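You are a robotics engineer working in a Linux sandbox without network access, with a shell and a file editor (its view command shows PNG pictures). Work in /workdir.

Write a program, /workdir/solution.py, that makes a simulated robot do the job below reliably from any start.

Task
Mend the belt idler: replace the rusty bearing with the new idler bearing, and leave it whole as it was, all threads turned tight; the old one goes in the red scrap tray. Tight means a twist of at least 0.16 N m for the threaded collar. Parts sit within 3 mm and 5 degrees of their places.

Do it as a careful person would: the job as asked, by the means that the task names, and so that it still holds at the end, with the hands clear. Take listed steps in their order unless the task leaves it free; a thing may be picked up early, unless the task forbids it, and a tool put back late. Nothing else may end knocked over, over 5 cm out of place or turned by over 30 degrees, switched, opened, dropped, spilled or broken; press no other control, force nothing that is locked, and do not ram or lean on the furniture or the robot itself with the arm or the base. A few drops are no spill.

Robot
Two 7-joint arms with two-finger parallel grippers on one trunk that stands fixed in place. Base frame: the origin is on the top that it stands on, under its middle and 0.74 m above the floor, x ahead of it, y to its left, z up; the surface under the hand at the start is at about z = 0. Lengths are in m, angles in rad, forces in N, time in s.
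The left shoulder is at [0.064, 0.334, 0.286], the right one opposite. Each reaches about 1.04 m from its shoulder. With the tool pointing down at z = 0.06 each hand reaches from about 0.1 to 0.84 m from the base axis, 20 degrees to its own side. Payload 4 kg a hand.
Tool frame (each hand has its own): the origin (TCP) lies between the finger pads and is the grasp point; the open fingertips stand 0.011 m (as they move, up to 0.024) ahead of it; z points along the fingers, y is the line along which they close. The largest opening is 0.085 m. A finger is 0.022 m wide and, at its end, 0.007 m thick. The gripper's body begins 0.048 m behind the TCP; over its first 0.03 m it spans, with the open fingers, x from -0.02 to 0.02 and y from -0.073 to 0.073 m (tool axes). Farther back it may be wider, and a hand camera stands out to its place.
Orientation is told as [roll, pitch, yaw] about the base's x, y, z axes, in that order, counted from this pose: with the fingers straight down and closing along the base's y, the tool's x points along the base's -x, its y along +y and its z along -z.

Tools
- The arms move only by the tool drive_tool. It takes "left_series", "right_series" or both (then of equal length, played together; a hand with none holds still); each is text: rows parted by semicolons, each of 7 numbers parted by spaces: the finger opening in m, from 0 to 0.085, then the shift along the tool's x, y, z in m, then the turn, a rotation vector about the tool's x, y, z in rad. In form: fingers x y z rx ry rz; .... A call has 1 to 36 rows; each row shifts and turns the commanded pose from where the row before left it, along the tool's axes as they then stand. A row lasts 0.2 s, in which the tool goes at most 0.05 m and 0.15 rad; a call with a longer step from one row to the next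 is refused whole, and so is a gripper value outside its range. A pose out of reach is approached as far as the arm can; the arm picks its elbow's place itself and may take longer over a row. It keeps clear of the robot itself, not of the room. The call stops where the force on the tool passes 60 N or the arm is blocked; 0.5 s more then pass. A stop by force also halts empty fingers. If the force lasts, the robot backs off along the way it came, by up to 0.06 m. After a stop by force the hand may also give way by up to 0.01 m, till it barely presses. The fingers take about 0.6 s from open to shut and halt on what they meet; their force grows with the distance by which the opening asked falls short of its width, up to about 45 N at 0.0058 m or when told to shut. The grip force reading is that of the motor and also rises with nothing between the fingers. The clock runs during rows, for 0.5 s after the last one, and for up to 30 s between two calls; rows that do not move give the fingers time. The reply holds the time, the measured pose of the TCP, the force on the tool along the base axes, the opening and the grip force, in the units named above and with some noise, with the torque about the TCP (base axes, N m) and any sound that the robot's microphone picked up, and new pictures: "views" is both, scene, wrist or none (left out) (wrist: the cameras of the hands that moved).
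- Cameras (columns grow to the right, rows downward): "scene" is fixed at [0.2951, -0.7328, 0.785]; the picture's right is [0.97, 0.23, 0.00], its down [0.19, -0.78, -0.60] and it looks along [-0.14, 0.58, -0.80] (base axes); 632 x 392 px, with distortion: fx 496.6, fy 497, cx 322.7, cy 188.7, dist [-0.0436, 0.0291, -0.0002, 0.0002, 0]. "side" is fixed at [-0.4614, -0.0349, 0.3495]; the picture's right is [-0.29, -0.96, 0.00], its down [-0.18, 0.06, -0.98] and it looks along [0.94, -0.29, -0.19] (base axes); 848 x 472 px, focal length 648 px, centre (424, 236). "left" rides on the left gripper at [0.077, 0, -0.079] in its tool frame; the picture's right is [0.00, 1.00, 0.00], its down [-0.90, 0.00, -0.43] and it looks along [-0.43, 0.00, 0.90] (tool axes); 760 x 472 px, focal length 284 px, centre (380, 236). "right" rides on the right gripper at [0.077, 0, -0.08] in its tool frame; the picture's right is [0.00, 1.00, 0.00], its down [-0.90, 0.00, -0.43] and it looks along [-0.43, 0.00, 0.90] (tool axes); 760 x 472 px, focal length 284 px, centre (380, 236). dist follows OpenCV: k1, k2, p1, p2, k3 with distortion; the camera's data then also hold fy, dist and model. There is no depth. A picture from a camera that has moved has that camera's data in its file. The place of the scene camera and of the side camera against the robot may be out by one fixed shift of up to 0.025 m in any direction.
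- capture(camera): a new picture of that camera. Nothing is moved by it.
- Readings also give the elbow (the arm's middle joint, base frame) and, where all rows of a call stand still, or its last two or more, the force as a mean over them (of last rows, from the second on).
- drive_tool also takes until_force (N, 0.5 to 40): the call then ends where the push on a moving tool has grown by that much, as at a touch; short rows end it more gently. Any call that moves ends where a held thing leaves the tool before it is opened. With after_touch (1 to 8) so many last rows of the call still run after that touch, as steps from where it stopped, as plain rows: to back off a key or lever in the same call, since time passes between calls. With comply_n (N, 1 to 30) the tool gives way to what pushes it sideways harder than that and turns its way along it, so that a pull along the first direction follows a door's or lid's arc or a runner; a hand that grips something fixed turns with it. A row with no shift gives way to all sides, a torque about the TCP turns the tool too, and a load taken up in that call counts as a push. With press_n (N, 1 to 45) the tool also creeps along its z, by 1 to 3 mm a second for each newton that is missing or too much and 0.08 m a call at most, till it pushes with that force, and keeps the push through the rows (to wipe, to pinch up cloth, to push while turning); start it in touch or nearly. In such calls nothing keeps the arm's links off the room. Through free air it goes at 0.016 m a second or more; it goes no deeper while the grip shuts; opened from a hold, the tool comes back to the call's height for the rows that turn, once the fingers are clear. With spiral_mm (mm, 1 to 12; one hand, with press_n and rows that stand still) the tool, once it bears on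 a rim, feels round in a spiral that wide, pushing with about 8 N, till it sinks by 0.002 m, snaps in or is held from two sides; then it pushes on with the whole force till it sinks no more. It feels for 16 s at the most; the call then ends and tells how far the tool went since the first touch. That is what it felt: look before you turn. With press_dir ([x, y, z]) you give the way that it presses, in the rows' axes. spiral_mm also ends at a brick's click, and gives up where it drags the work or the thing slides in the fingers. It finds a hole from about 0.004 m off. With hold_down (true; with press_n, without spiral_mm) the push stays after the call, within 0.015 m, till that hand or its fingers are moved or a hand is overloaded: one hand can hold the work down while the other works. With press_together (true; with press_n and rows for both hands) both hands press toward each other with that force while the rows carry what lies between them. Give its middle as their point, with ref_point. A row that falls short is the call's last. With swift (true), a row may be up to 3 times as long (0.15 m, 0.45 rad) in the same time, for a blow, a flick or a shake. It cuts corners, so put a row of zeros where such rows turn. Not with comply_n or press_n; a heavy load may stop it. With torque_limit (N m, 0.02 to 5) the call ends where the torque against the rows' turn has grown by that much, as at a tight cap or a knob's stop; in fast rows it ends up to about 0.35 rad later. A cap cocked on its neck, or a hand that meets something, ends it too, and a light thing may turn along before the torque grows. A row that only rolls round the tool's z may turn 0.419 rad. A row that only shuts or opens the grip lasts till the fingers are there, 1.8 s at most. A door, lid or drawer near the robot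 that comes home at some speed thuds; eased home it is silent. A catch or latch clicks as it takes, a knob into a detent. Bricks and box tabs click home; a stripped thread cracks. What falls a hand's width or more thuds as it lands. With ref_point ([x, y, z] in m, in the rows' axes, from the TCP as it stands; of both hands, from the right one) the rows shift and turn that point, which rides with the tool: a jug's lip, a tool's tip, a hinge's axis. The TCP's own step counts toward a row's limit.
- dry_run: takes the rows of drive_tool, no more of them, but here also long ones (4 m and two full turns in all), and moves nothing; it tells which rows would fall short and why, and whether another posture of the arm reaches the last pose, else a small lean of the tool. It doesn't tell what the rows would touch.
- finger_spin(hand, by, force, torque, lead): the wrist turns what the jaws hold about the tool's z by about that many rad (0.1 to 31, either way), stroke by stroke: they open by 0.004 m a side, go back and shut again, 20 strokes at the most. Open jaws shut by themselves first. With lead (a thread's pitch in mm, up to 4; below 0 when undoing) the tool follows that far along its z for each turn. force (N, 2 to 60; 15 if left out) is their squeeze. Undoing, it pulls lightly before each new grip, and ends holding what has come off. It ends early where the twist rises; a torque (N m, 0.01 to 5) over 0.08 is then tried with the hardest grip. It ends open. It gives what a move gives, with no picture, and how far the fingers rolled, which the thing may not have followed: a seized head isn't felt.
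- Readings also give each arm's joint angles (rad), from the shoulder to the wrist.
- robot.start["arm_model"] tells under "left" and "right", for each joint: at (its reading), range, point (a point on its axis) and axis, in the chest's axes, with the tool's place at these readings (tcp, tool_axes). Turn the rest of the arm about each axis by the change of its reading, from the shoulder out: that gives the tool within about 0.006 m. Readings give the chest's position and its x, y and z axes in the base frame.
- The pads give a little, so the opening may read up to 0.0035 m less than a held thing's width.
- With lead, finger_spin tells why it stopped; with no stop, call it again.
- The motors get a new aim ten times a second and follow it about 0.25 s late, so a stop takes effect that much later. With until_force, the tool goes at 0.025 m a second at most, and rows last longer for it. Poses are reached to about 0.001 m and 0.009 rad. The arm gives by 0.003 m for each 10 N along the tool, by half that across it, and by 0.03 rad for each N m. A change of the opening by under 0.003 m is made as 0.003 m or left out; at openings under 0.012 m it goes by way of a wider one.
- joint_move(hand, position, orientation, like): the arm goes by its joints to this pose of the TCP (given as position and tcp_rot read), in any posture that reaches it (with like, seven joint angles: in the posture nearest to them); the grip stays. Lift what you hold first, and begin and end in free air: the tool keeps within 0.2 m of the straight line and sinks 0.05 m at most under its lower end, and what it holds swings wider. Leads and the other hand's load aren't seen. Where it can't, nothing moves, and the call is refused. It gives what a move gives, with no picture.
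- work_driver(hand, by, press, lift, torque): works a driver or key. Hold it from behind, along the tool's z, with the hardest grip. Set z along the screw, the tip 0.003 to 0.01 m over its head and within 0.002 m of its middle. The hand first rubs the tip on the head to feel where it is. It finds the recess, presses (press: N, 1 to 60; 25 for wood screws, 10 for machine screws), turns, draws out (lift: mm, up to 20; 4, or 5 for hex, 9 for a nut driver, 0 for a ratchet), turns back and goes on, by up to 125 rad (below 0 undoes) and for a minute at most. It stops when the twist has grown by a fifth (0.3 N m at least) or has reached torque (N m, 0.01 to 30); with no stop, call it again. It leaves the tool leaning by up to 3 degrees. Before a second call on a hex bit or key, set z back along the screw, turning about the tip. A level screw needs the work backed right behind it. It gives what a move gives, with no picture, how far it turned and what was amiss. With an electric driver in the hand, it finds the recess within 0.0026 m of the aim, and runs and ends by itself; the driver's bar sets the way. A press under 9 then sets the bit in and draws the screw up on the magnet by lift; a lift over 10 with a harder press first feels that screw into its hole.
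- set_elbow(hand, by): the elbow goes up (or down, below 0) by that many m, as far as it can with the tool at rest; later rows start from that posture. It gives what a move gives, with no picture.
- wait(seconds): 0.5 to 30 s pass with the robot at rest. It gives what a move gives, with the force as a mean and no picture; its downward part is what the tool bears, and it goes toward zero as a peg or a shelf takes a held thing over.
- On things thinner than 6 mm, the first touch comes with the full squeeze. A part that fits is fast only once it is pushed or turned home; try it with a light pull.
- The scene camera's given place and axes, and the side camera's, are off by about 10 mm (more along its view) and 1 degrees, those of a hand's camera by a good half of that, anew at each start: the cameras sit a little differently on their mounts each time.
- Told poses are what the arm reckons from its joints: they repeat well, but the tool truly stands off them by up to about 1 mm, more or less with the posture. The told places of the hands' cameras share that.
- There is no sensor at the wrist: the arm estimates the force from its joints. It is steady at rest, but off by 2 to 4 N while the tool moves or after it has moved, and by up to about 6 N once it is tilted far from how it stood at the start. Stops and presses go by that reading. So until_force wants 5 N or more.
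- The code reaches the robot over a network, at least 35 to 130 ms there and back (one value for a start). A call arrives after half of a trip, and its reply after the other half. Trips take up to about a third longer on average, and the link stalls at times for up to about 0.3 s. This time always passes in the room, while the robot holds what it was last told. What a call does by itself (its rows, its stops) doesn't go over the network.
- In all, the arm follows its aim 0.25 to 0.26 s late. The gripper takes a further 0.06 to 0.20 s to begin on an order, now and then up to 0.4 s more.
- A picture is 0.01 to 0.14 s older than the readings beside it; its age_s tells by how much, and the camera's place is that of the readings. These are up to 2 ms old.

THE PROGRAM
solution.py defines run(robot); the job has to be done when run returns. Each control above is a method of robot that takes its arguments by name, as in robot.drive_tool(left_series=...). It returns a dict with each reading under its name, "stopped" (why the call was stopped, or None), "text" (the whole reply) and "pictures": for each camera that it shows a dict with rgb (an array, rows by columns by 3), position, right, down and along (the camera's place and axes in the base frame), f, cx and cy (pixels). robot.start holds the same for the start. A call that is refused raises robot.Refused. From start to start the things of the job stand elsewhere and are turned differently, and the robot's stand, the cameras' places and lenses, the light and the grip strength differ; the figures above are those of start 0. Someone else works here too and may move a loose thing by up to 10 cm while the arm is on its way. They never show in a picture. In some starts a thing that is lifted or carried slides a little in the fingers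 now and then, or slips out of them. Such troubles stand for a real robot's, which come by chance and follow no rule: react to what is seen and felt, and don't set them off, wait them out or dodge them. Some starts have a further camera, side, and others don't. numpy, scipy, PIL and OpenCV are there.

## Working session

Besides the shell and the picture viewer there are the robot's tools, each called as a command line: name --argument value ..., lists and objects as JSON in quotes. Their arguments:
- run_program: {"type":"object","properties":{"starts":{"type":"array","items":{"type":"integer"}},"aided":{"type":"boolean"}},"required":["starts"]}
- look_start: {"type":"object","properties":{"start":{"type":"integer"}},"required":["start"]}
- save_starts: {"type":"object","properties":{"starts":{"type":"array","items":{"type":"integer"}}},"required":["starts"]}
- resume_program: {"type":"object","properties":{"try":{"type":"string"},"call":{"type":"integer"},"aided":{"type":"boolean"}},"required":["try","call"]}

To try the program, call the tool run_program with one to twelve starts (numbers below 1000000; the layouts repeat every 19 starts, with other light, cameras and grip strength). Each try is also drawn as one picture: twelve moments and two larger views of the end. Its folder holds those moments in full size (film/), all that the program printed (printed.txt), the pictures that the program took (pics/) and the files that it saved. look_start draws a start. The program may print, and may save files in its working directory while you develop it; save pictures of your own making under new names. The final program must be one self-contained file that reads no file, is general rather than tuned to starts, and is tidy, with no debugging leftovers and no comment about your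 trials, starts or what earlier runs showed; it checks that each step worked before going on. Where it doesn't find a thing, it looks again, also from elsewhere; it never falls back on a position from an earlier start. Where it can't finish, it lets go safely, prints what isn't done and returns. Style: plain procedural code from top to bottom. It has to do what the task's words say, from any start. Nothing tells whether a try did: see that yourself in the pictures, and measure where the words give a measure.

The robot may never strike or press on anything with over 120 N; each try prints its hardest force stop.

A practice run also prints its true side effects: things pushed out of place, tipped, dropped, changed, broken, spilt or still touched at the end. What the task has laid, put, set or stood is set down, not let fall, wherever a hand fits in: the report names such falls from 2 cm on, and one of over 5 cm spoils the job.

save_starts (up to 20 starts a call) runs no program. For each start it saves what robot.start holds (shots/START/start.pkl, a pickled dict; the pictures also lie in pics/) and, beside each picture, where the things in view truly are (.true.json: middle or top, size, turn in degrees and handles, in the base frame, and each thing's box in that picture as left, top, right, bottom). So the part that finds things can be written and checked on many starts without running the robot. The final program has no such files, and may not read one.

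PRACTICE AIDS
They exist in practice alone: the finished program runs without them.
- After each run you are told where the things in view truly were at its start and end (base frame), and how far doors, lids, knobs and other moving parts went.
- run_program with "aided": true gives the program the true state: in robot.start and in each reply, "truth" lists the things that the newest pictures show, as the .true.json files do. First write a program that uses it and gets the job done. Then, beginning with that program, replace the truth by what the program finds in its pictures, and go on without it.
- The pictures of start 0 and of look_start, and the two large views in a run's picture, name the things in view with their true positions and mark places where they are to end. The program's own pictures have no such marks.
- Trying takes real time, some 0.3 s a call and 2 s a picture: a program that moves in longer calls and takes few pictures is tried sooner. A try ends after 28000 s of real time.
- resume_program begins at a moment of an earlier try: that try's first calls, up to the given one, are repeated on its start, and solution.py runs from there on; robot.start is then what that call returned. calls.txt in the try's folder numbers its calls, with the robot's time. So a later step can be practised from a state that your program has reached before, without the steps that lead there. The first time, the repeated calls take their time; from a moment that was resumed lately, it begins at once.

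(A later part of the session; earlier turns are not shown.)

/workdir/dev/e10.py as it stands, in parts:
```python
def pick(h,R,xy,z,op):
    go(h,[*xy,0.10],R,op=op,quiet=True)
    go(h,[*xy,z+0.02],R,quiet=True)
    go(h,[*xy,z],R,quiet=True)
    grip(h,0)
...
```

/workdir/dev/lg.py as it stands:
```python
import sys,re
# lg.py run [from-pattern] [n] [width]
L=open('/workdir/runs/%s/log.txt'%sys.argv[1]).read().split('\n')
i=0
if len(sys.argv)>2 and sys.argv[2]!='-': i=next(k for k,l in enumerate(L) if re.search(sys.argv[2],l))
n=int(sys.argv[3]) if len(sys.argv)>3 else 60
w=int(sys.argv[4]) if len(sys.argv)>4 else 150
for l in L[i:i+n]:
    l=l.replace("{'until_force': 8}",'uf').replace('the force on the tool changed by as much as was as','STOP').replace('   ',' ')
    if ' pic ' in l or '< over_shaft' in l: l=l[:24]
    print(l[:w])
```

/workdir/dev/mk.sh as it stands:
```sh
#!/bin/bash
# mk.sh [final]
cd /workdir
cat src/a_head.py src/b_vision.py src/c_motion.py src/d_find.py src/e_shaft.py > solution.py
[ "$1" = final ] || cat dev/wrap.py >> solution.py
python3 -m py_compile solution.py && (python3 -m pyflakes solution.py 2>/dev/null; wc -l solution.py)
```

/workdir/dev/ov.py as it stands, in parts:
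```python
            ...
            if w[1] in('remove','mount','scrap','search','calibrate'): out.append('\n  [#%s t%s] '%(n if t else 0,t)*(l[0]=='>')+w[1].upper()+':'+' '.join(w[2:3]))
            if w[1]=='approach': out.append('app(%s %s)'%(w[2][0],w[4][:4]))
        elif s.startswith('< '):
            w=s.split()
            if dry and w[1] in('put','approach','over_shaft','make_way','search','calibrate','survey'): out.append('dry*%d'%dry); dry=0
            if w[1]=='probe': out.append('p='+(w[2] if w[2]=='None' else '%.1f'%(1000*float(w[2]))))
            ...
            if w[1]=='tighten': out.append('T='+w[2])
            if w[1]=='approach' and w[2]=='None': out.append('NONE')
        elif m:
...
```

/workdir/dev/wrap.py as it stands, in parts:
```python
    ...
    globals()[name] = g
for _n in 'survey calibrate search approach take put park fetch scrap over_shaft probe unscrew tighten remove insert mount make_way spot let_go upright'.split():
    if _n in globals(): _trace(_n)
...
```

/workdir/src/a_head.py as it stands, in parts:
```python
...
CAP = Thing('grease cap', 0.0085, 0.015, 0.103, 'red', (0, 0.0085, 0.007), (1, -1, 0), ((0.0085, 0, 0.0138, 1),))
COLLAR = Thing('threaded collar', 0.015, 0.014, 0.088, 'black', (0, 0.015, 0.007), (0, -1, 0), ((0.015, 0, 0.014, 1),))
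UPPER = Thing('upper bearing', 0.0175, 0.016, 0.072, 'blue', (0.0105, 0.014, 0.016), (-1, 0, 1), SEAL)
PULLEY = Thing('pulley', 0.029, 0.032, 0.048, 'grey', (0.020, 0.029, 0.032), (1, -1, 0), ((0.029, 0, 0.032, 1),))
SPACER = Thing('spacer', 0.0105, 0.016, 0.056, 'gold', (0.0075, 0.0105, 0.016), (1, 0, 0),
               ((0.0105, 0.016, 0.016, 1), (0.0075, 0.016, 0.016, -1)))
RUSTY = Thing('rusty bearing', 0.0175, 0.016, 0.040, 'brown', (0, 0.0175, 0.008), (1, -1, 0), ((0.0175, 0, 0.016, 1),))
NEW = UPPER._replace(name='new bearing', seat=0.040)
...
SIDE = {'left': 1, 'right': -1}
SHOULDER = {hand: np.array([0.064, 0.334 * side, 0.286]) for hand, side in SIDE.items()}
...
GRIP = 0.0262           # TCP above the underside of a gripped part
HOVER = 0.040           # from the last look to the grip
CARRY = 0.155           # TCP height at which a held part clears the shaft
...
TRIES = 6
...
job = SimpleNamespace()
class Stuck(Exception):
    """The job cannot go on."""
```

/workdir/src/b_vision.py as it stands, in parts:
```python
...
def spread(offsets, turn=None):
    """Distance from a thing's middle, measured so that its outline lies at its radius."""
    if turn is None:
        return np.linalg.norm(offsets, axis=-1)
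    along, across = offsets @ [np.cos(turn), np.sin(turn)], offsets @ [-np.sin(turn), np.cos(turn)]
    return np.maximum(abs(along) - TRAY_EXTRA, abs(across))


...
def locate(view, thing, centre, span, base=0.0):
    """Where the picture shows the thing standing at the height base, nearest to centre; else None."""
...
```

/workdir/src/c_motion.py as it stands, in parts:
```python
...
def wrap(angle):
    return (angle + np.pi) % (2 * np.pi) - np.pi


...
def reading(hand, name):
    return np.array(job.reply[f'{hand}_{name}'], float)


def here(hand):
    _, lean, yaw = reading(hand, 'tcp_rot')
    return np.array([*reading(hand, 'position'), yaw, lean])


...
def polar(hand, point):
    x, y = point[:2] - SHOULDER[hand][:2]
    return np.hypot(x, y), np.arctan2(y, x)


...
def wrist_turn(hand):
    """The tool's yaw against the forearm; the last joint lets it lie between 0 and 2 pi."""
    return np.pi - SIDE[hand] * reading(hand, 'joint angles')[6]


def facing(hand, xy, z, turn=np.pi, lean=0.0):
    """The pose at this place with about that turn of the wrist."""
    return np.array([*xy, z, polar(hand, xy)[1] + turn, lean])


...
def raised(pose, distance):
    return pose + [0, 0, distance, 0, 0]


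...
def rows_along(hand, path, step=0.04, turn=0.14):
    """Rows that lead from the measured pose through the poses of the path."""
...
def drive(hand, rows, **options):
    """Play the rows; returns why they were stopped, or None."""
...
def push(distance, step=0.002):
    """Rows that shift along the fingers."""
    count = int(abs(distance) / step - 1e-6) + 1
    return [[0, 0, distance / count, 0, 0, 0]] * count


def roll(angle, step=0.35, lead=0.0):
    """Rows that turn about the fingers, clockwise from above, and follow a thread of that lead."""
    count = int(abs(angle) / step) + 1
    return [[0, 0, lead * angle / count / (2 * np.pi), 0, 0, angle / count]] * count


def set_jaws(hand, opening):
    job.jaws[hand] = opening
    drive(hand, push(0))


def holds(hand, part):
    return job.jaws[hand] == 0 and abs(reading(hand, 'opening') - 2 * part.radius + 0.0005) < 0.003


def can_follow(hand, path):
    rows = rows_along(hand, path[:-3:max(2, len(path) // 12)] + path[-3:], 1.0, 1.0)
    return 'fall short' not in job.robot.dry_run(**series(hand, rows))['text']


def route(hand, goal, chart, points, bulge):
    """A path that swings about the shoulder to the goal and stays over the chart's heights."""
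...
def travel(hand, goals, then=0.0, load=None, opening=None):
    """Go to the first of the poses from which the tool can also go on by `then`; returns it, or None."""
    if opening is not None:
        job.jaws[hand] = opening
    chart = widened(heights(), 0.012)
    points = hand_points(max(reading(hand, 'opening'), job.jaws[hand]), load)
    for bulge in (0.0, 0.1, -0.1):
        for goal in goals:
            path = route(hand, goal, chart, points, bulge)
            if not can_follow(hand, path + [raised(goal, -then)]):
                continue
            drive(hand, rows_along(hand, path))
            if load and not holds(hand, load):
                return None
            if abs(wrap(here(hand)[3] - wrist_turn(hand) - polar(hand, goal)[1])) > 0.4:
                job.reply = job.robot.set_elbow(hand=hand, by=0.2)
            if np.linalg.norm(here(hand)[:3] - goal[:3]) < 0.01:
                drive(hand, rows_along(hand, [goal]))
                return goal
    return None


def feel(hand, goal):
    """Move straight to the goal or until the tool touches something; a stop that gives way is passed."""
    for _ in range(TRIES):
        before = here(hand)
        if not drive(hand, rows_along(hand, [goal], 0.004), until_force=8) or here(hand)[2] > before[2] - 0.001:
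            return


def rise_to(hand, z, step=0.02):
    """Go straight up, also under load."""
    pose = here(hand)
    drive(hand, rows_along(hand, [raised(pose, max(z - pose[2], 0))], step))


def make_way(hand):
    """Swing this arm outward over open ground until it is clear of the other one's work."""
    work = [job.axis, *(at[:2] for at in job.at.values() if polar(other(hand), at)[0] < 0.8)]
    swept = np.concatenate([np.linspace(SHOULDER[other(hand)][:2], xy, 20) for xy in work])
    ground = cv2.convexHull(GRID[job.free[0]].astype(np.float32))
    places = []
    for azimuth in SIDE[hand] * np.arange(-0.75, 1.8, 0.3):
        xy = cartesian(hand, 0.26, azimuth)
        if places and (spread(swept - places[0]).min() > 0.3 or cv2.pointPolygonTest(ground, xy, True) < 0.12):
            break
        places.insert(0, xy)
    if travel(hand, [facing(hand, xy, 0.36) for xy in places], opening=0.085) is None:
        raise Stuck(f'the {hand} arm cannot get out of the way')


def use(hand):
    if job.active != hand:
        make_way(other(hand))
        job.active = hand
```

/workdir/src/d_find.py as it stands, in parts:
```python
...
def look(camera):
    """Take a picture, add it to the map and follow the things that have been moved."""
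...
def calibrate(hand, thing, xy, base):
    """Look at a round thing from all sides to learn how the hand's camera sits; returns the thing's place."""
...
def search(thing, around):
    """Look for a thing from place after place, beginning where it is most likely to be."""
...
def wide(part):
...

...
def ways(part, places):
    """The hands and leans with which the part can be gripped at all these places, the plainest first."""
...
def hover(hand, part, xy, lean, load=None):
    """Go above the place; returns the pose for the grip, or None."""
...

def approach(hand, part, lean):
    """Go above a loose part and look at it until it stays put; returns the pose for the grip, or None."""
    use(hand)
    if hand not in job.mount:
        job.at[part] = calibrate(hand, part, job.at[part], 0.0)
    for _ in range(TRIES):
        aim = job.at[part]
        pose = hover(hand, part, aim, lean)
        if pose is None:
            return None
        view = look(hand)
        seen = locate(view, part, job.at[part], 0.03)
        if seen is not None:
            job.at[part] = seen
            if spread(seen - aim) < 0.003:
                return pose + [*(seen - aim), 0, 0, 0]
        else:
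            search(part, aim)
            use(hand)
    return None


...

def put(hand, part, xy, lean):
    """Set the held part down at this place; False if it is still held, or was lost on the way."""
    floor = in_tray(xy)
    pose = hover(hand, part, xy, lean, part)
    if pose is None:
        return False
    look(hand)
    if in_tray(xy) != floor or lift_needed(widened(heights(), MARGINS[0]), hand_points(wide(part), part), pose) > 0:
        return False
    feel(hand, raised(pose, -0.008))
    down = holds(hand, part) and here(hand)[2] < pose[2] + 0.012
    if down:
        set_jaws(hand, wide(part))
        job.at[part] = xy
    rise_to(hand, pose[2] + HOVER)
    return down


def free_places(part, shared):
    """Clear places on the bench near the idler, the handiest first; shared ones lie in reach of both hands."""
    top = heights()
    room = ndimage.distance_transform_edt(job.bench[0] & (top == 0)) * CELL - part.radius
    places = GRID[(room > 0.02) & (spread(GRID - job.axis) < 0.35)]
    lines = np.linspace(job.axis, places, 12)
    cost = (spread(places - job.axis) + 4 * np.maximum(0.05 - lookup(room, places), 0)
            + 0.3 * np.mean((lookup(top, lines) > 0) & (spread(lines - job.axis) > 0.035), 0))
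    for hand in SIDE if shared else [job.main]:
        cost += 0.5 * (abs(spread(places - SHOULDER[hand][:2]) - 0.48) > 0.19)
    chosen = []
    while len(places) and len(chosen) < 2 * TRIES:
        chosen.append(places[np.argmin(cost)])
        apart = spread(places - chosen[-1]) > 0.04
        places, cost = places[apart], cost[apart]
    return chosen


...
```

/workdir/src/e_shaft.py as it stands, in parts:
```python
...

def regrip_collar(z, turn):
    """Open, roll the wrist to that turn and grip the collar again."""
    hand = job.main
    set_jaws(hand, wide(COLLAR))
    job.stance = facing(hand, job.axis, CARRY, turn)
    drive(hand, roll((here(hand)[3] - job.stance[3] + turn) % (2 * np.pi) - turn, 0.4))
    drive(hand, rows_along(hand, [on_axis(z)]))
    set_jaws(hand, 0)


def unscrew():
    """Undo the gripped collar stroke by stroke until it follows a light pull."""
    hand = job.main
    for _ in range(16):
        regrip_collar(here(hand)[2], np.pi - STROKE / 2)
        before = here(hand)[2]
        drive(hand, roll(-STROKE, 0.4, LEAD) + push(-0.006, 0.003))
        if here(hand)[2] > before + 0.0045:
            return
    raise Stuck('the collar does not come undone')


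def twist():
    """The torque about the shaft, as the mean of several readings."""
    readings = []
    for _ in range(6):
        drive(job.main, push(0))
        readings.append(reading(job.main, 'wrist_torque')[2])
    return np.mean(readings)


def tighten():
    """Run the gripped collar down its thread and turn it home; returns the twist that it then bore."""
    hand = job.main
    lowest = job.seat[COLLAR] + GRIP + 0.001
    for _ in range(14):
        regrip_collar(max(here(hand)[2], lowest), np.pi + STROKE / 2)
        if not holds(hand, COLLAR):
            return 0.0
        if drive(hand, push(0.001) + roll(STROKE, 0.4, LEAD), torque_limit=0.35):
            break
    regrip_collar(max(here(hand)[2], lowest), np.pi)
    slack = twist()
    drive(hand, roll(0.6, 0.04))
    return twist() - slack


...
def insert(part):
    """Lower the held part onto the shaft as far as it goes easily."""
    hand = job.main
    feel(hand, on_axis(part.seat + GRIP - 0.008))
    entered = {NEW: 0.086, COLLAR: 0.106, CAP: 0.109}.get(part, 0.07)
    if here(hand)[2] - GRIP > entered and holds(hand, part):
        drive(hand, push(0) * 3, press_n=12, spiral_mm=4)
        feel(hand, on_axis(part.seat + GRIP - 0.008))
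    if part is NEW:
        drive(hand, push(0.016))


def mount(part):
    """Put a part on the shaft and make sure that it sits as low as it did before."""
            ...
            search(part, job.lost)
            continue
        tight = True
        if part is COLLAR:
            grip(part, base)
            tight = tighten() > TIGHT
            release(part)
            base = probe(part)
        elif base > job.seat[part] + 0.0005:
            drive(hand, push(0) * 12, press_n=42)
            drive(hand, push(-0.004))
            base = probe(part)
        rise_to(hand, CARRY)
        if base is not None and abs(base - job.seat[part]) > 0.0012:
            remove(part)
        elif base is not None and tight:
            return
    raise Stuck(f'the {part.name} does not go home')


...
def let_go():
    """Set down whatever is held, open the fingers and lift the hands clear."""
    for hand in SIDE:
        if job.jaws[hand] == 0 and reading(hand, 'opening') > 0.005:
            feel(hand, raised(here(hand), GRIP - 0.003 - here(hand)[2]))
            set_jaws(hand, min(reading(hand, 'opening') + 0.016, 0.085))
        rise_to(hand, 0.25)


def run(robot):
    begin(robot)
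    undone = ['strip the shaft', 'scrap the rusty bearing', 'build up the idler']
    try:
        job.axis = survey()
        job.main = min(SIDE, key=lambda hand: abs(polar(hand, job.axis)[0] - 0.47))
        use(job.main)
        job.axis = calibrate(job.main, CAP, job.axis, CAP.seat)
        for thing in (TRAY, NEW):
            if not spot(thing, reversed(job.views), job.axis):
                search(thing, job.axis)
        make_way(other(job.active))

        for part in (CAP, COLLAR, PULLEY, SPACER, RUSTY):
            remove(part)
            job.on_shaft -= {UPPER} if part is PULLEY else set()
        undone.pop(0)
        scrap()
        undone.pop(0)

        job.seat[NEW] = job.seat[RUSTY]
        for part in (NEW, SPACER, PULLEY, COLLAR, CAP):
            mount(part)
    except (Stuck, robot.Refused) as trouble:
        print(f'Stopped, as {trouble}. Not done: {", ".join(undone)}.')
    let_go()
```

```bash
cd /workdir && python3 dev/lg.py 020_start0 - 40
```

```text
#1 pic 0 idl(354 -392 8|
[('pul', [0.226, -0.255, 0.064], -45.0, 0), ('bea', [0.226, -0.255, 0.08], -45.0, 0)]
#2 l t215 226.8 -255.0 72.9 y1.85 l0.00 w2.9 F 2 -0 1 T0.22 o57.3/44  
[('pul', [0.226, -0.255, 0.064], -45.0, 0), ('bea', [0.226, -0.255, 0.08], -45.0, 0)]
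#3 l t216 226.7 -254.8 72.9 y1.85 l0.00 w2.9 F 1 -2 -4 T0.20 o57.3/44  
[('pul', [0.226, -0.254, 0.064], -45.0, 0), ('bea', [0.226, -0.255, 0.08], -45.0, 0)]
#4 l t217 226.6 -254.7 73.0 y1.84 l0.00 w2.9 F 2 -3 -8 T0.19 o57.3/45  
[('pul', [0.226, -0.254, 0.064], -45.0, 0), ('bea', [0.226, -0.255, 0.08], -45.0, 0)]
#5 l t218 226.6 -254.6 73.1 y1.84 l-0.00 w2.8 F 2 -5 -12 T0.17 o57.3/44  
[('pul', [0.226, -0.254, 0.064], -45.0, 0), ('bea', [0.226, -0.255, 0.08], -45.0, 0)]
#6 l t218 226.6 -254.6 73.1 y1.84 l-0.00 w2.8 F 2 -6 -15 T0.12 o57.3/44  
[('pul', [0.226, -0.254, 0.064], -45.0, 0), ('bea', [0.226, -0.255, 0.08], -45.0, 0)]
#7 l t219 226.6 -254.5 73.3 y1.84 l-0.01 w2.9 F 2 -5 -17 T0.11 o57.3/44  
[('pul', [0.226, -0.254, 0.064], -45.0, 0), ('bea', [0.226, -0.255, 0.08], -45.0, 0)]
#8 l t220 226.4 -254.1 74.3 y1.84 l-0.01 w2.9 F 2 -4 -18 T0.06 o57.3/44  
[('pul', [0.226, -0.254, 0.064], -44.0, 0), ('bea', [0.226, -0.254, 0.08], -44.0, 0)]
#9 l t221 226.0 -253.5 76.2 y1.84 l-0.01 w2.9 F 2 -3 -19 T0.05 o56.9/43  
[('pul', [0.226, -0.254, 0.064], -41.0, 1), ('bea', [0.226, -0.254, 0.08], -43.0, 1)]
#10 l t222 226.0 -253.5 76.3 y1.84 l-0.01 w2.9 F 3 -4 -20 T0.08 o56.9/42  
[('pul', [0.226, -0.254, 0.064], -41.0, 1), ('bea', [0.226, -0.254, 0.08], -43.0, 1)]
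#11 l t222 226.0 -253.5 76.3 y1.84 l-0.01 w2.9 F 3 -5 -21 T0.10 o56.9/42  
[('pul', [0.226, -0.254, 0.064], -41.0, 1), ('bea', [0.226, -0.254, 0.08], -43.0, 1)]
#12 l t223 226.0 -253.5 76.3 y1.84 l-0.01 w2.9 F 3 -6 -22 T0.12 o56.9/42  
[('pul', [0.226, -0.254, 0.064], -41.0, 1), ('bea', [0.226, -0.254, 0.08], -43.0, 1)]
#13 l t224 226.1 -253.5 76.3 y1.84 l-0.01 w2.9 F 3 -8 -22 T0.12 o56.9/42  
[('pul', [0.226, -0.254, 0.064], -41.0, 1), ('bea', [0.226, -0.254, 0.08], -43.0, 1)]
#14 l t226 225.7 -255.2 98.1 y-2.84 l0.01 w4.2 F -2 -0 -2 T0.18 o56.9/43  
[('pul', [0.226, -0.255, 0.086], 50.0, 1), ('bea', [0.227, -0.255, 0.102], 48.0, 1)]
#15 l t228 227.5 -255.1 101.6 y1.85 l-0.01 w3.2 F -0 0 -3 T0.11 o56.9/42  
[('pul', [0.227, -0.256, 0.09], -41.0, 0), ('bea', [0.227, -0.256, 0.106], -44.0, 0)]
#16 l t229 225.6 -255.1 103.3 y-2.84 l0.00 w4.2 F -1 -1 -3 T0.16 o56.9/43  
[('pul', [0.226, -0.255, 0.091], 50.0, 1), ('bea', [0.226, -0.255, 0.107], 48.0, 1)]
#17 l t231 226.5 -255.1 106.2 y1.84 l-0.00 w3.2 F -0 -1 -2 T0.17 o56.9/42  
[('pul', [0.226, -0.256, 0.094], -41.0, 1), ('bea', [0.226, -0.256, 0.11], -44.0, 1)]
#18 l t233 224.8 -255.8 108.2 y-2.84 l0.00 w4.2 F 1 -1 -2 T-0.01 o56.9/43  
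[('pul', [0.225, -0.255, 0.096], 50.0, 1), ('bea', [0.226, -0.255, 0.112], 48.0, 1)]
#19 l t235 226.6 -255.7 111.1 y1.84 l-0.01 w3.2 F -2 -1 -3 T0.05 o56.9/43  
[('pul', [0.227, -0.256, 0.099], -41.0, 0), ('bea', [0.227, -0.257, 0.115], -44.0, 0)]
real 251.50141310691833 clock 234.8
```

```bash
cd /workdir && python3 dev/lg.py 018_start0 '> mount spacer' 22 150;  grep -A12 "> put left new" runs/018_start0/log.txt | grep "put" | cut -c1-200 | head -8; grep "> put" runs/018_start0/log.txt | cut -c1-70
```

```text
> mount spacer
  > fetch spacer
  > take spacer
  > approach left spacer 0.0000
    #348 l t493 264.1 -304.6 66.2 y1.64 l-0.00 w2.9 F -1 -1 1 T0.01 o36.7/0  
    #349 l t493 263.9 -303.5 65.8 y1.65 l-0.00 w3.0 F -1 -3 2 T0.08 o36.7/0  
    #350 pic 21 idl(226 
  < approach None 
  > approach right spacer -0.2000
    > make_way left
    #352 l t499 253.0 158.2 357.9 y2.40 l0.00 w3.1 F -0 -1 0 T-0.06 o84.6/0  
    #353 l t500 254.7 156.2 359.9 y2.39 l0.00 w3.1 F -0 -1 3 T-0.04 o84.6/0  
    < make_way None 
    > calibrate right spacer [0.2114 -0.3717] 0.0000
    #355 r t502 326.0 -400.5 195.9 y2.89 l0.00 w3.2 F -0 -1 2 T-0.04 o85.0/0  
    #356 r t503 324.7 -401.0 195.9 y2.89 l0.00 w3.2 F -0 -1 2 T-0.08 o85.0/0  
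    #357 pic 22 idl(226 
    #359 r t507 323.5 -408.9 136.0 y-1.87 l0.00 w4.9 F -0 1 2 T0.00 o85.0/0  
    #360 r t508 323.8 -408.9 136.4 y-1.87 l0.00 w4.9 F 0 1 2 T0.01 o85.0/0  
    #361 pic 23 idl(226 
    #363 r t511 323.8 -408.3 62.4 y-1.05 l-0.00 w5.7 F -0 0 3 T0.14 o85.0/0  
    #364 r t512 323.6 -406.5 63.2 y-1.06 l0.00 w5.7 F 0 -1 1 T-0.10 o85.0/0  
      > put left new [0.1480 -0.2840] 0.3500
      < put False idl(353 -391 48|1) pul(51 -193 16|0) idl(52 -193 32|0) col(240 -80 7|0) cap(175 -325 8|0) rus(305 -196 12|0) tra(301 -197 14|0)
      > put left new [0.1080 -0.2440] 0.3500
      < put False idl(353 -391 48|1) pul(51 -193 16|0) idl(52 -193 32|0) col(240 -80 7|0) cap(175 -325 8|0) rus(305 -196 12|0) tra(301 -197 14|0)
      > put left new [0.1600 -0.0760] 0.3500
      < put True idl(160 -76 8|0) pul(51 -193 16|0) idl(52 -193 32|0) col(240 -80 7|0) cap(175 -325 8|0) rus(305 -196 12|0) tra(301 -197 14|0)
    > put left cap [0.1760 -0.3240] 0.0000
    > put left collar [0.2400 -0.0800] 0.0000
    > put left pulley [0.0480 -0.2000] 0.0000
    > put left pulley [0.0480 -0.2000] 0.0000
    > put left pulley [0.0480 -0.2000] 0.0000
    > put left pulley [0.0480 -0.2000] 0.0000
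    > put left pulley [0.0480 -0.2000] 0.0000
    > put left spacer [0.1480 -0.2840] 0.0000
    > put left spacer [0.2640 -0.3040] 0.0000
    > put left rusty [0.1600 -0.0520] 0.0000
  > put left rusty [0.3047 -0.1953] 0.0000
      > put left new [0.1480 -0.2840] 0.3500
      > put left new [0.1080 -0.2440] 0.3500
      > put left new [0.1600 -0.0760] 0.3500
      > put right spacer [0.1840 -0.0280] 0.3500
```

View /workdir/runs/018_start0/film.png

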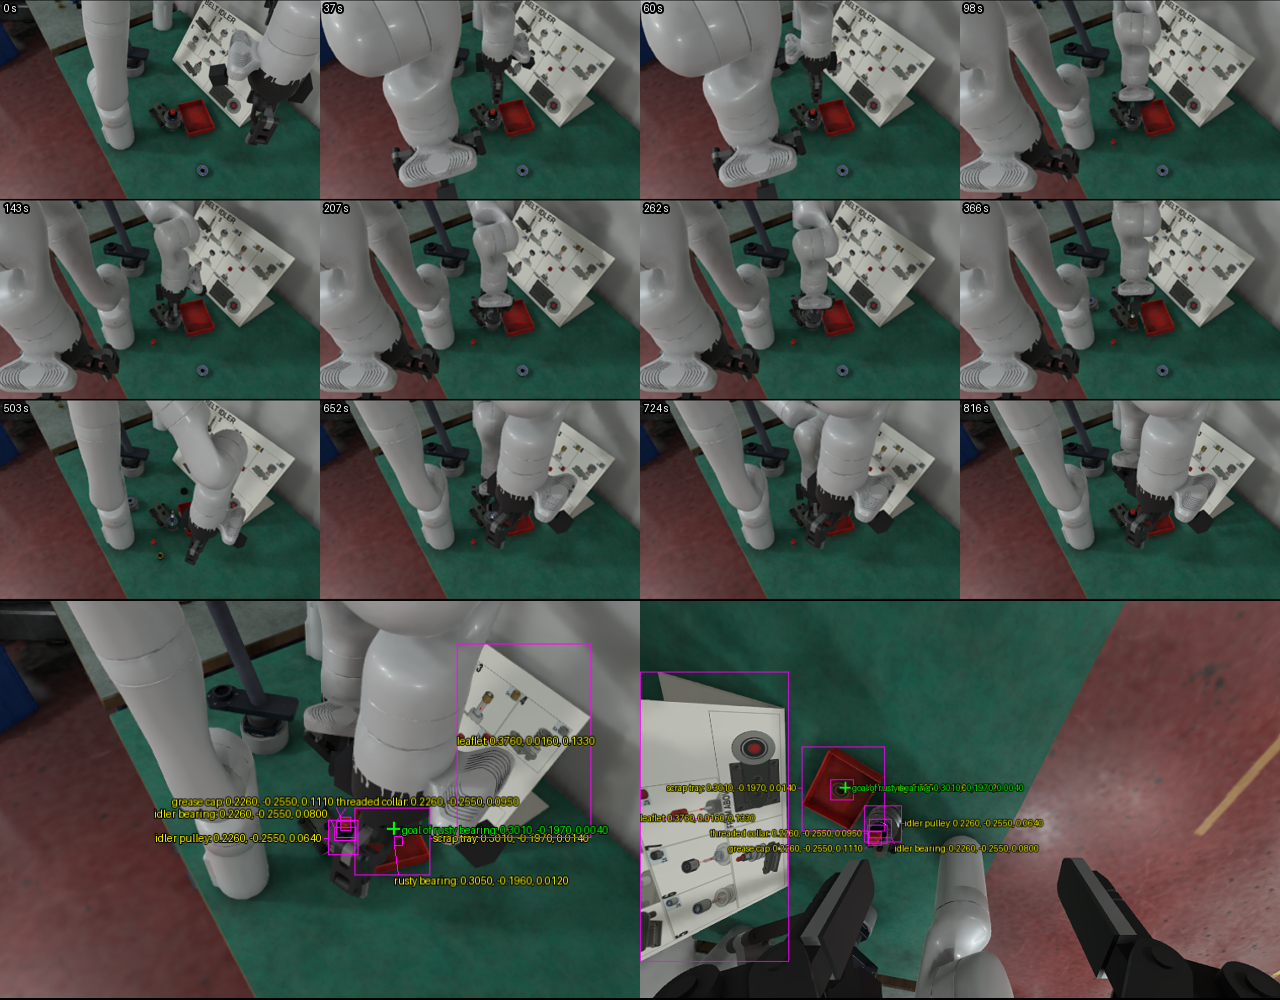

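```bash
cd /workdir && grep -n -A9 "> make_way right" runs/018_start0/log.txt | cut -c1-260 | tail -14; grep -n "dry:" runs/018_start4/log.txt | cut -c1-230 | head -4
```

```text
54-      #53 l t66 225.8 -255.7 155.0 y1.84 l-0.00 w3.3 F 0 -1 2 T0.09 o0.0/36    
55-      #54 l t67 227.1 -255.5 155.5 y1.84 l0.00 w3.3 F 0 1 1 T0.03 o0.0/36    
56-    < over_shaft True idl(354 -392 8|0) pul(226 -255 64|0) idl(226 -255 80|0) col(226 -255 95|0) cap(226 -255 111|0) rus(226 -255 48|0) tra(301 -197 14|0)
--
513:        > make_way right
514-          #403 dry: right hand would fall short: row 10, 11, 12, 13, 14 (row 10: joint 6, 7 at its end (1 is at the shoulder); short by 0.046 m and 0.
515-          #404 dry: right hand would fall short: row 10, 11, 12, 13, 14, 15 (row 10: joint 6, 7 at its end (1 is at the shoulder); short by 0.007 m an
516-          #405 dry: right hand would fall short: row 11, 12, 13, 14, 15, 16 (row 11: joint 6, 7 at its end (1 is at the shoulder); short by 0.034 m an
517-          #406 dry: right hand would fall short: row 11, 12, 13, 14, 15, 16 (row 11: joint 6, 7 at its end (1 is at the shoulder); short by 0.005 m an
518-          #408 r t565 299.2 -447.7 358.1 y2.69 l-0.01 w3.1 F 2 2 0 T-0.02 o84.6/0    
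519-          #409 r t565 298.5 -448.2 360.4 y2.69 l-0.00 w3.1 F 1 1 -0 T-0.06 o84.6/0    
520-        < make_way None 
521-        #411 l t569 184.1 -27.7 66.2 y1.44 l0.00 w2.9 F 0 -1 3 T0.19 o37.1/0    
522-        #412 l t570 184.2 -27.6 66.3 y1.44 l0.00 w2.9 F -0 -2 3 T0.20 o37.1/0    
256:      #207 dry: left hand would fall short: row 7, 8 (row 7: the arm would meet the robot's body; short by 0.055 m and 0.0 rad; no clear posture r
257:      #208 dry: left hand would fall short: row 8, 9 (row 8: the arm would meet the robot's body; short by 0.053 m and 0.0 rad; no clear posture r
258:      #209 dry: left hand would fall short: row 3, 4, 5, 7, 8 (row 3: joint 4 at its end (1 is at the shoulder); short by 0.011 m and 0.052 rad; n
259:      #210 dry: left hand would fall short: row 4, 5, 8, 9 (row 4: joint 4 at its end (1 is at the shoulder); short by 0.025 m and 0.279 rad; no c
```

```bash
cd /workdir && for r in 018_start4 018_start0 018_start13; do awk '/> tighten/,/< tighten/' runs/$r/log.txt | grep -A1 -E "torque_limit" | grep '#' | awk '{print $1,$6,$7,$14,$15,$18,$19,$20}' | paste - - | tail -5; awk '/> tighten/,/< tighten/' runs/$r/log.txt | tail -9 | cut -c1-80| sed -n '1,2p;8p';  grep -A1 '< tighten' runs/$r/log.txt | cut -c1-80; done
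```

```text
#421 116.5 y0.23 T-0.19 o29.9/41   	#422 115.2 y0.24 T-0.39 o46.3/0   
#426 115.3 y0.23 T-0.33 o29.9/41   	#427 114.6 y0.24 T-0.30 o46.3/0   
#431 114.3 y0.23 T-0.25 o29.6/40   	#432 113.2 y0.24 T-0.23 o46.3/0   
#436 114.3 y0.23 T-0.40 o29.1/41   	#437 113.2 y0.24 T-0.09 o46.3/0   
#441 114.7 y0.62 T-0.49 o29.6/40 the torque grew	#442 114.8 y0.64 T-0.29 o46.3/0   
    #451 l t660 226.1 -254.4 114.9 y1.84 l0.01 w2.9 F -2 1 0 T-0.30 o29.6/41    
    #452 l t664 226.3 -254.7 114.6 y1.25 l0.00 w2.4 F -1 -0 -1 T-0.02 o29.9/41  
    #458 l t668 226.4 -254.7 114.6 y1.25 l0.00 w2.4 F -0 -1 -1 T-0.07 o29.9/42  
  < tighten 0.2433 idl(226 -255 48|0) bea(226 -255 64|0) pul(226 -255 64|0) idl(
  #459 l t670 226.5 -254.5 114.4 y1.24 l-0.00 w2.4 F -1 0 0 T-0.19 o46.3/0    
#582 118.7 y0.24 T0.15 o30.0/45   	#583 118.7 y0.24 T0.12 o46.4/0   
#587 118.1 y0.23 T0.13 o29.6/45   	#588 118.1 y0.24 T0.16 o46.4/0   
#592 117.2 y0.24 T0.06 o29.6/44   	#593 117.2 y0.23 T0.06 o46.4/0   
#597 115.3 y0.22 T0.18 o29.6/44   	#598 115.3 y0.22 T0.07 o46.4/0   
#602 115.0 y0.63 T0.05 o29.6/44 the torque grew	#603 115.1 y0.64 T0.26 o46.4/0   
    #612 l t758 226.7 -254.8 115.3 y1.84 l0.00 w3.2 F -2 -1 1 T0.06 o29.3/45    
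    #613 l t762 226.6 -254.6 115.1 y1.25 l0.00 w2.7 F 1 -0 2 T0.37 o30.0/44    
    #619 l t767 226.6 -254.6 115.1 y1.25 l0.00 w2.7 F 1 0 2 T0.32 o30.0/45    
  < tighten 0.2817 idl(226 -255 48|0) bea(227 -255 64|0) pul(226 -255 64|0) idl(
  #620 l t768 226.6 -254.6 115.2 y1.24 l0.00 w2.6 F 1 -0 2 T0.00 o46.4/0    
#332 117.3 y2.82 T-0.04 o29.9/44   	#333 116.1 y2.82 T0.00 o45.6/0   
#337 117.0 y2.83 T-0.03 o29.9/44   	#338 115.4 y2.83 T0.07 o45.9/0   
#342 116.3 y2.83 T-0.08 o29.9/43   	#343 115.2 y2.83 T0.10 o45.6/0   
#347 115.3 y2.82 T0.01 o29.6/44   	#348 114.8 y2.83 T-0.01 o45.6/0   
#352 114.8 y-3.08 T-0.10 o29.6/44 the torque grew	#353 114.4 y-3.07 T-0.10 o46.2/0   
    #362 r t534 179.2 57.8 115.4 y-1.86 l-0.00 w3.0 F 1 -1 -0 T0.05 o29.6/43    
    #363 r t538 178.1 58.1 115.3 y-2.45 l0.00 w2.5 F -2 0 -1 T0.46 o29.9/43    
    #369 r t542 178.1 58.1 115.3 y-2.45 l0.00 w2.5 F -2 0 -1 T0.40 o29.9/44    
  < tighten 0.3567 idl(180 60 48|0) pul(180 60 64|0) idl(180 60 80|0) col(180 60
  #370 r t543 178.1 58.1 115.3 y-2.46 l0.00 w2.5 F -2 0 -2 T0.06 o45.6/0    
```

```bash
cd /workdir && python3 - <<'EOF'
d=open('src/d_find.py').read()
old=d[d.index('def approach('):d.index('def put(')]
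new='''def pick(hand, part, pose):
    """From above the pose, go down, grip the part and lift it; False if it is not held then."""
    drive(hand, rows_along(hand, [raised(pose, HOVER / 2)]))
    feel(hand, pose)
    if here(hand)[2] < pose[2] + 0.003:
        set_jaws(hand, 0)
        if not holds(hand, part):
            set_jaws(hand, wide(part))
    rise_to(hand, pose[2] + HOVER)
    return holds(hand, part)


def take(part, destinations=()):
    """Pick up a loose part in a way that also serves these places; returns the hand and its lean, or None."""
    barred = set()
    for _ in range(3 * TRIES):
        open_ways = [way for way in ways(part, [job.at[part], *destinations]) if way not in barred]
        if not open_ways:
            return None
        hand, lean = open_ways[0]
        use(hand)
        if hand not in job.mount:
            job.at[part] = calibrate(hand, part, job.at[part], 0.0)
        aim = job.at[part]
        pose = hover(hand, part, aim, lean)
        if pose is None:
            barred.add((hand, lean))
            continue
        seen = locate(look(hand), part, job.at[part], 0.03)
        if seen is None:
            search(part, aim)
        else:
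            job.at[part] = seen
        if seen is None or spread(seen - aim) > 0.003:
            barred.clear()
        elif pick(hand, part, pose + [*(seen - aim), 0, 0, 0]):
            del job.at[part]
            return hand, lean
    raise Stuck(f'the {part.name} cannot be picked up')


'''
d=d.replace(old,new)
d=d.replace('''    for hand in SIDE if shared else [job.main]:
        cost += 0.5 * (abs(spread(places - SHOULDER[hand][:2]) - 0.48) > 0.19)
''','''    for hand in SIDE:
        radius = spread(places - SHOULDER[hand][:2])
        cost += 0.5 * (abs(radius - 0.48) > 0.19 if shared or hand == job.main else radius < 0.21)
''')
open('src/d_find.py','w').write(d)

c=open('src/c_motion.py').read()
old=c[c.index("    for bulge in (0.0, 0.1, -0.1):"):c.index('def feel(')]
new='''    for attempt, bulge in enumerate((0.0, 0.0, 0.1, -0.1)):
        if attempt == 1 and goals:
            job.reply = job.robot.set_elbow(hand=hand, by=0.2)
        for goal in goals[:None if attempt else 3]:
            path = route(hand, goal, chart, points, bulge)
            if not can_follow(hand, path + [raised(goal, -then)]):
                continue
            drive(hand, rows_along(hand, path))
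            if load and not holds(hand, load):
                return None
            if abs(wrap(here(hand)[3] - wrist_turn(hand) - polar(hand, goal)[1])) > 0.4:
                job.reply = job.robot.set_elbow(hand=hand, by=0.2)
            if np.linalg.norm(here(hand)[:3] - goal[:3]) < 0.01:
                drive(hand, rows_along(hand, [goal]))
                return None if load and not holds(hand, load) else goal
    return None


'''
c=c.replace(old,new)
c=c.replace('''    if travel(hand, [facing(hand, xy, 0.36) for xy in places], opening=0.085) is None:
        raise Stuck(f'the {hand} arm cannot get out of the way')
''','''    goals = [facing(hand, xy, 0.36) for xy in places]
    for _ in range(3):
        if travel(hand, goals, opening=0.085) is goals[0]:
            break
        job.reply = job.robot.set_elbow(hand=hand, by=0.2)
''')
open('src/c_motion.py','w').write(c)

e=open('src/e_shaft.py').read()
e=e.replace('''def regrip_collar(''','''def ease_to(part, base):
    """Shift the gripped part along the shaft while twisting it to and fro, which eases a tight fit."""
    hand = job.main
    for _ in range(8):
        left = np.clip(here(hand)[2] - GRIP - base, -0.01, 0.01)
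        if abs(left) < 0.001 or not holds(hand, part):
            return
        if drive(hand, [[0, 0, left / 12, 0, 0, 0.4 * way] for way in [-1] * 3 + [1] * 6 + [-1] * 3]):
            return


def regrip_collar(''')
old=e[e.index('def twist('):e.index('def tighten(')]
e=e.replace(old,'')
e=e.replace('''    slack = twist()
    drive(hand, roll(0.6, 0.04))
    return twist() - slack
''','''    slack = reading(hand, 'wrist_torque')[2]
    drive(hand, roll(0.6, 0.04))
    return reading(hand, 'wrist_torque')[2] - slack
''')
e=e.replace('''            unscrew()
        rise_to(hand, CARRY, 0.004)
        if holds(hand, part):
''','''            unscrew()
        elif part is not CAP:
            ease_to(part, min(base + 0.015, 0.09) if part is PULLEY else 0.09)
        if holds(hand, part):
            rise_to(hand, CARRY, 0.004)
        if holds(hand, part) and here(hand)[2] > CARRY - 0.015:
''')
e=e.replace('''        drive(hand, push(0.016))
''','''        ease_to(part, job.seat[part])
''')
e=e.replace('''        elif base > job.seat[part] + 0.0005:
            drive(hand, push(0) * 12, press_n=42)
            drive(hand, push(-0.004))
''','''        elif part is CAP or base > job.seat[part] + 0.0007:
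            drive(hand, push(0) * 12, press_n=42)
            drive(hand, push(-0.025, 0.005))
''')
e=e.replace('''        job.seat[NEW] = job.seat[RUSTY]
        for part in (NEW, SPACER, PULLEY, COLLAR, CAP):
            mount(part)
''','''        job.seat[NEW], job.seat[UPPER] = job.seat[RUSTY], job.seat[COLLAR] - UPPER.height
        for part in (NEW, SPACER, PULLEY, UPPER, COLLAR, CAP):
            mount(part)
            job.on_shaft |= {UPPER} if part is PULLEY else set()
''')
open('src/e_shaft.py','w').write(e)
w=open('dev/wrap.py').read()
w=w.replace("search approach take put","search hover pick take put")
open('dev/wrap.py','w').write(w)
o=open('dev/ov.py').read()
o=o.replace("if w[1]=='approach': out.append('app(%s %s)'%(w[2][0],w[4][:4]))","if w[1]=='hover' and w[-1]=='None' or w[1]=='hover' and len(w)==7: out.append('app(%s %s)'%(w[2][0],w[6][:4]))")
o=o.replace("in('put','approach',","in('put','hover',").replace("if w[1]=='approach' and w[2]=='None': out.append('NONE')","if w[1]=='pick' and w[2]=='False': out.append('MISS')")
open('dev/ov.py','w').write(o)
EOF
dev/mk.sh
```

```text
1006 solution.py
```

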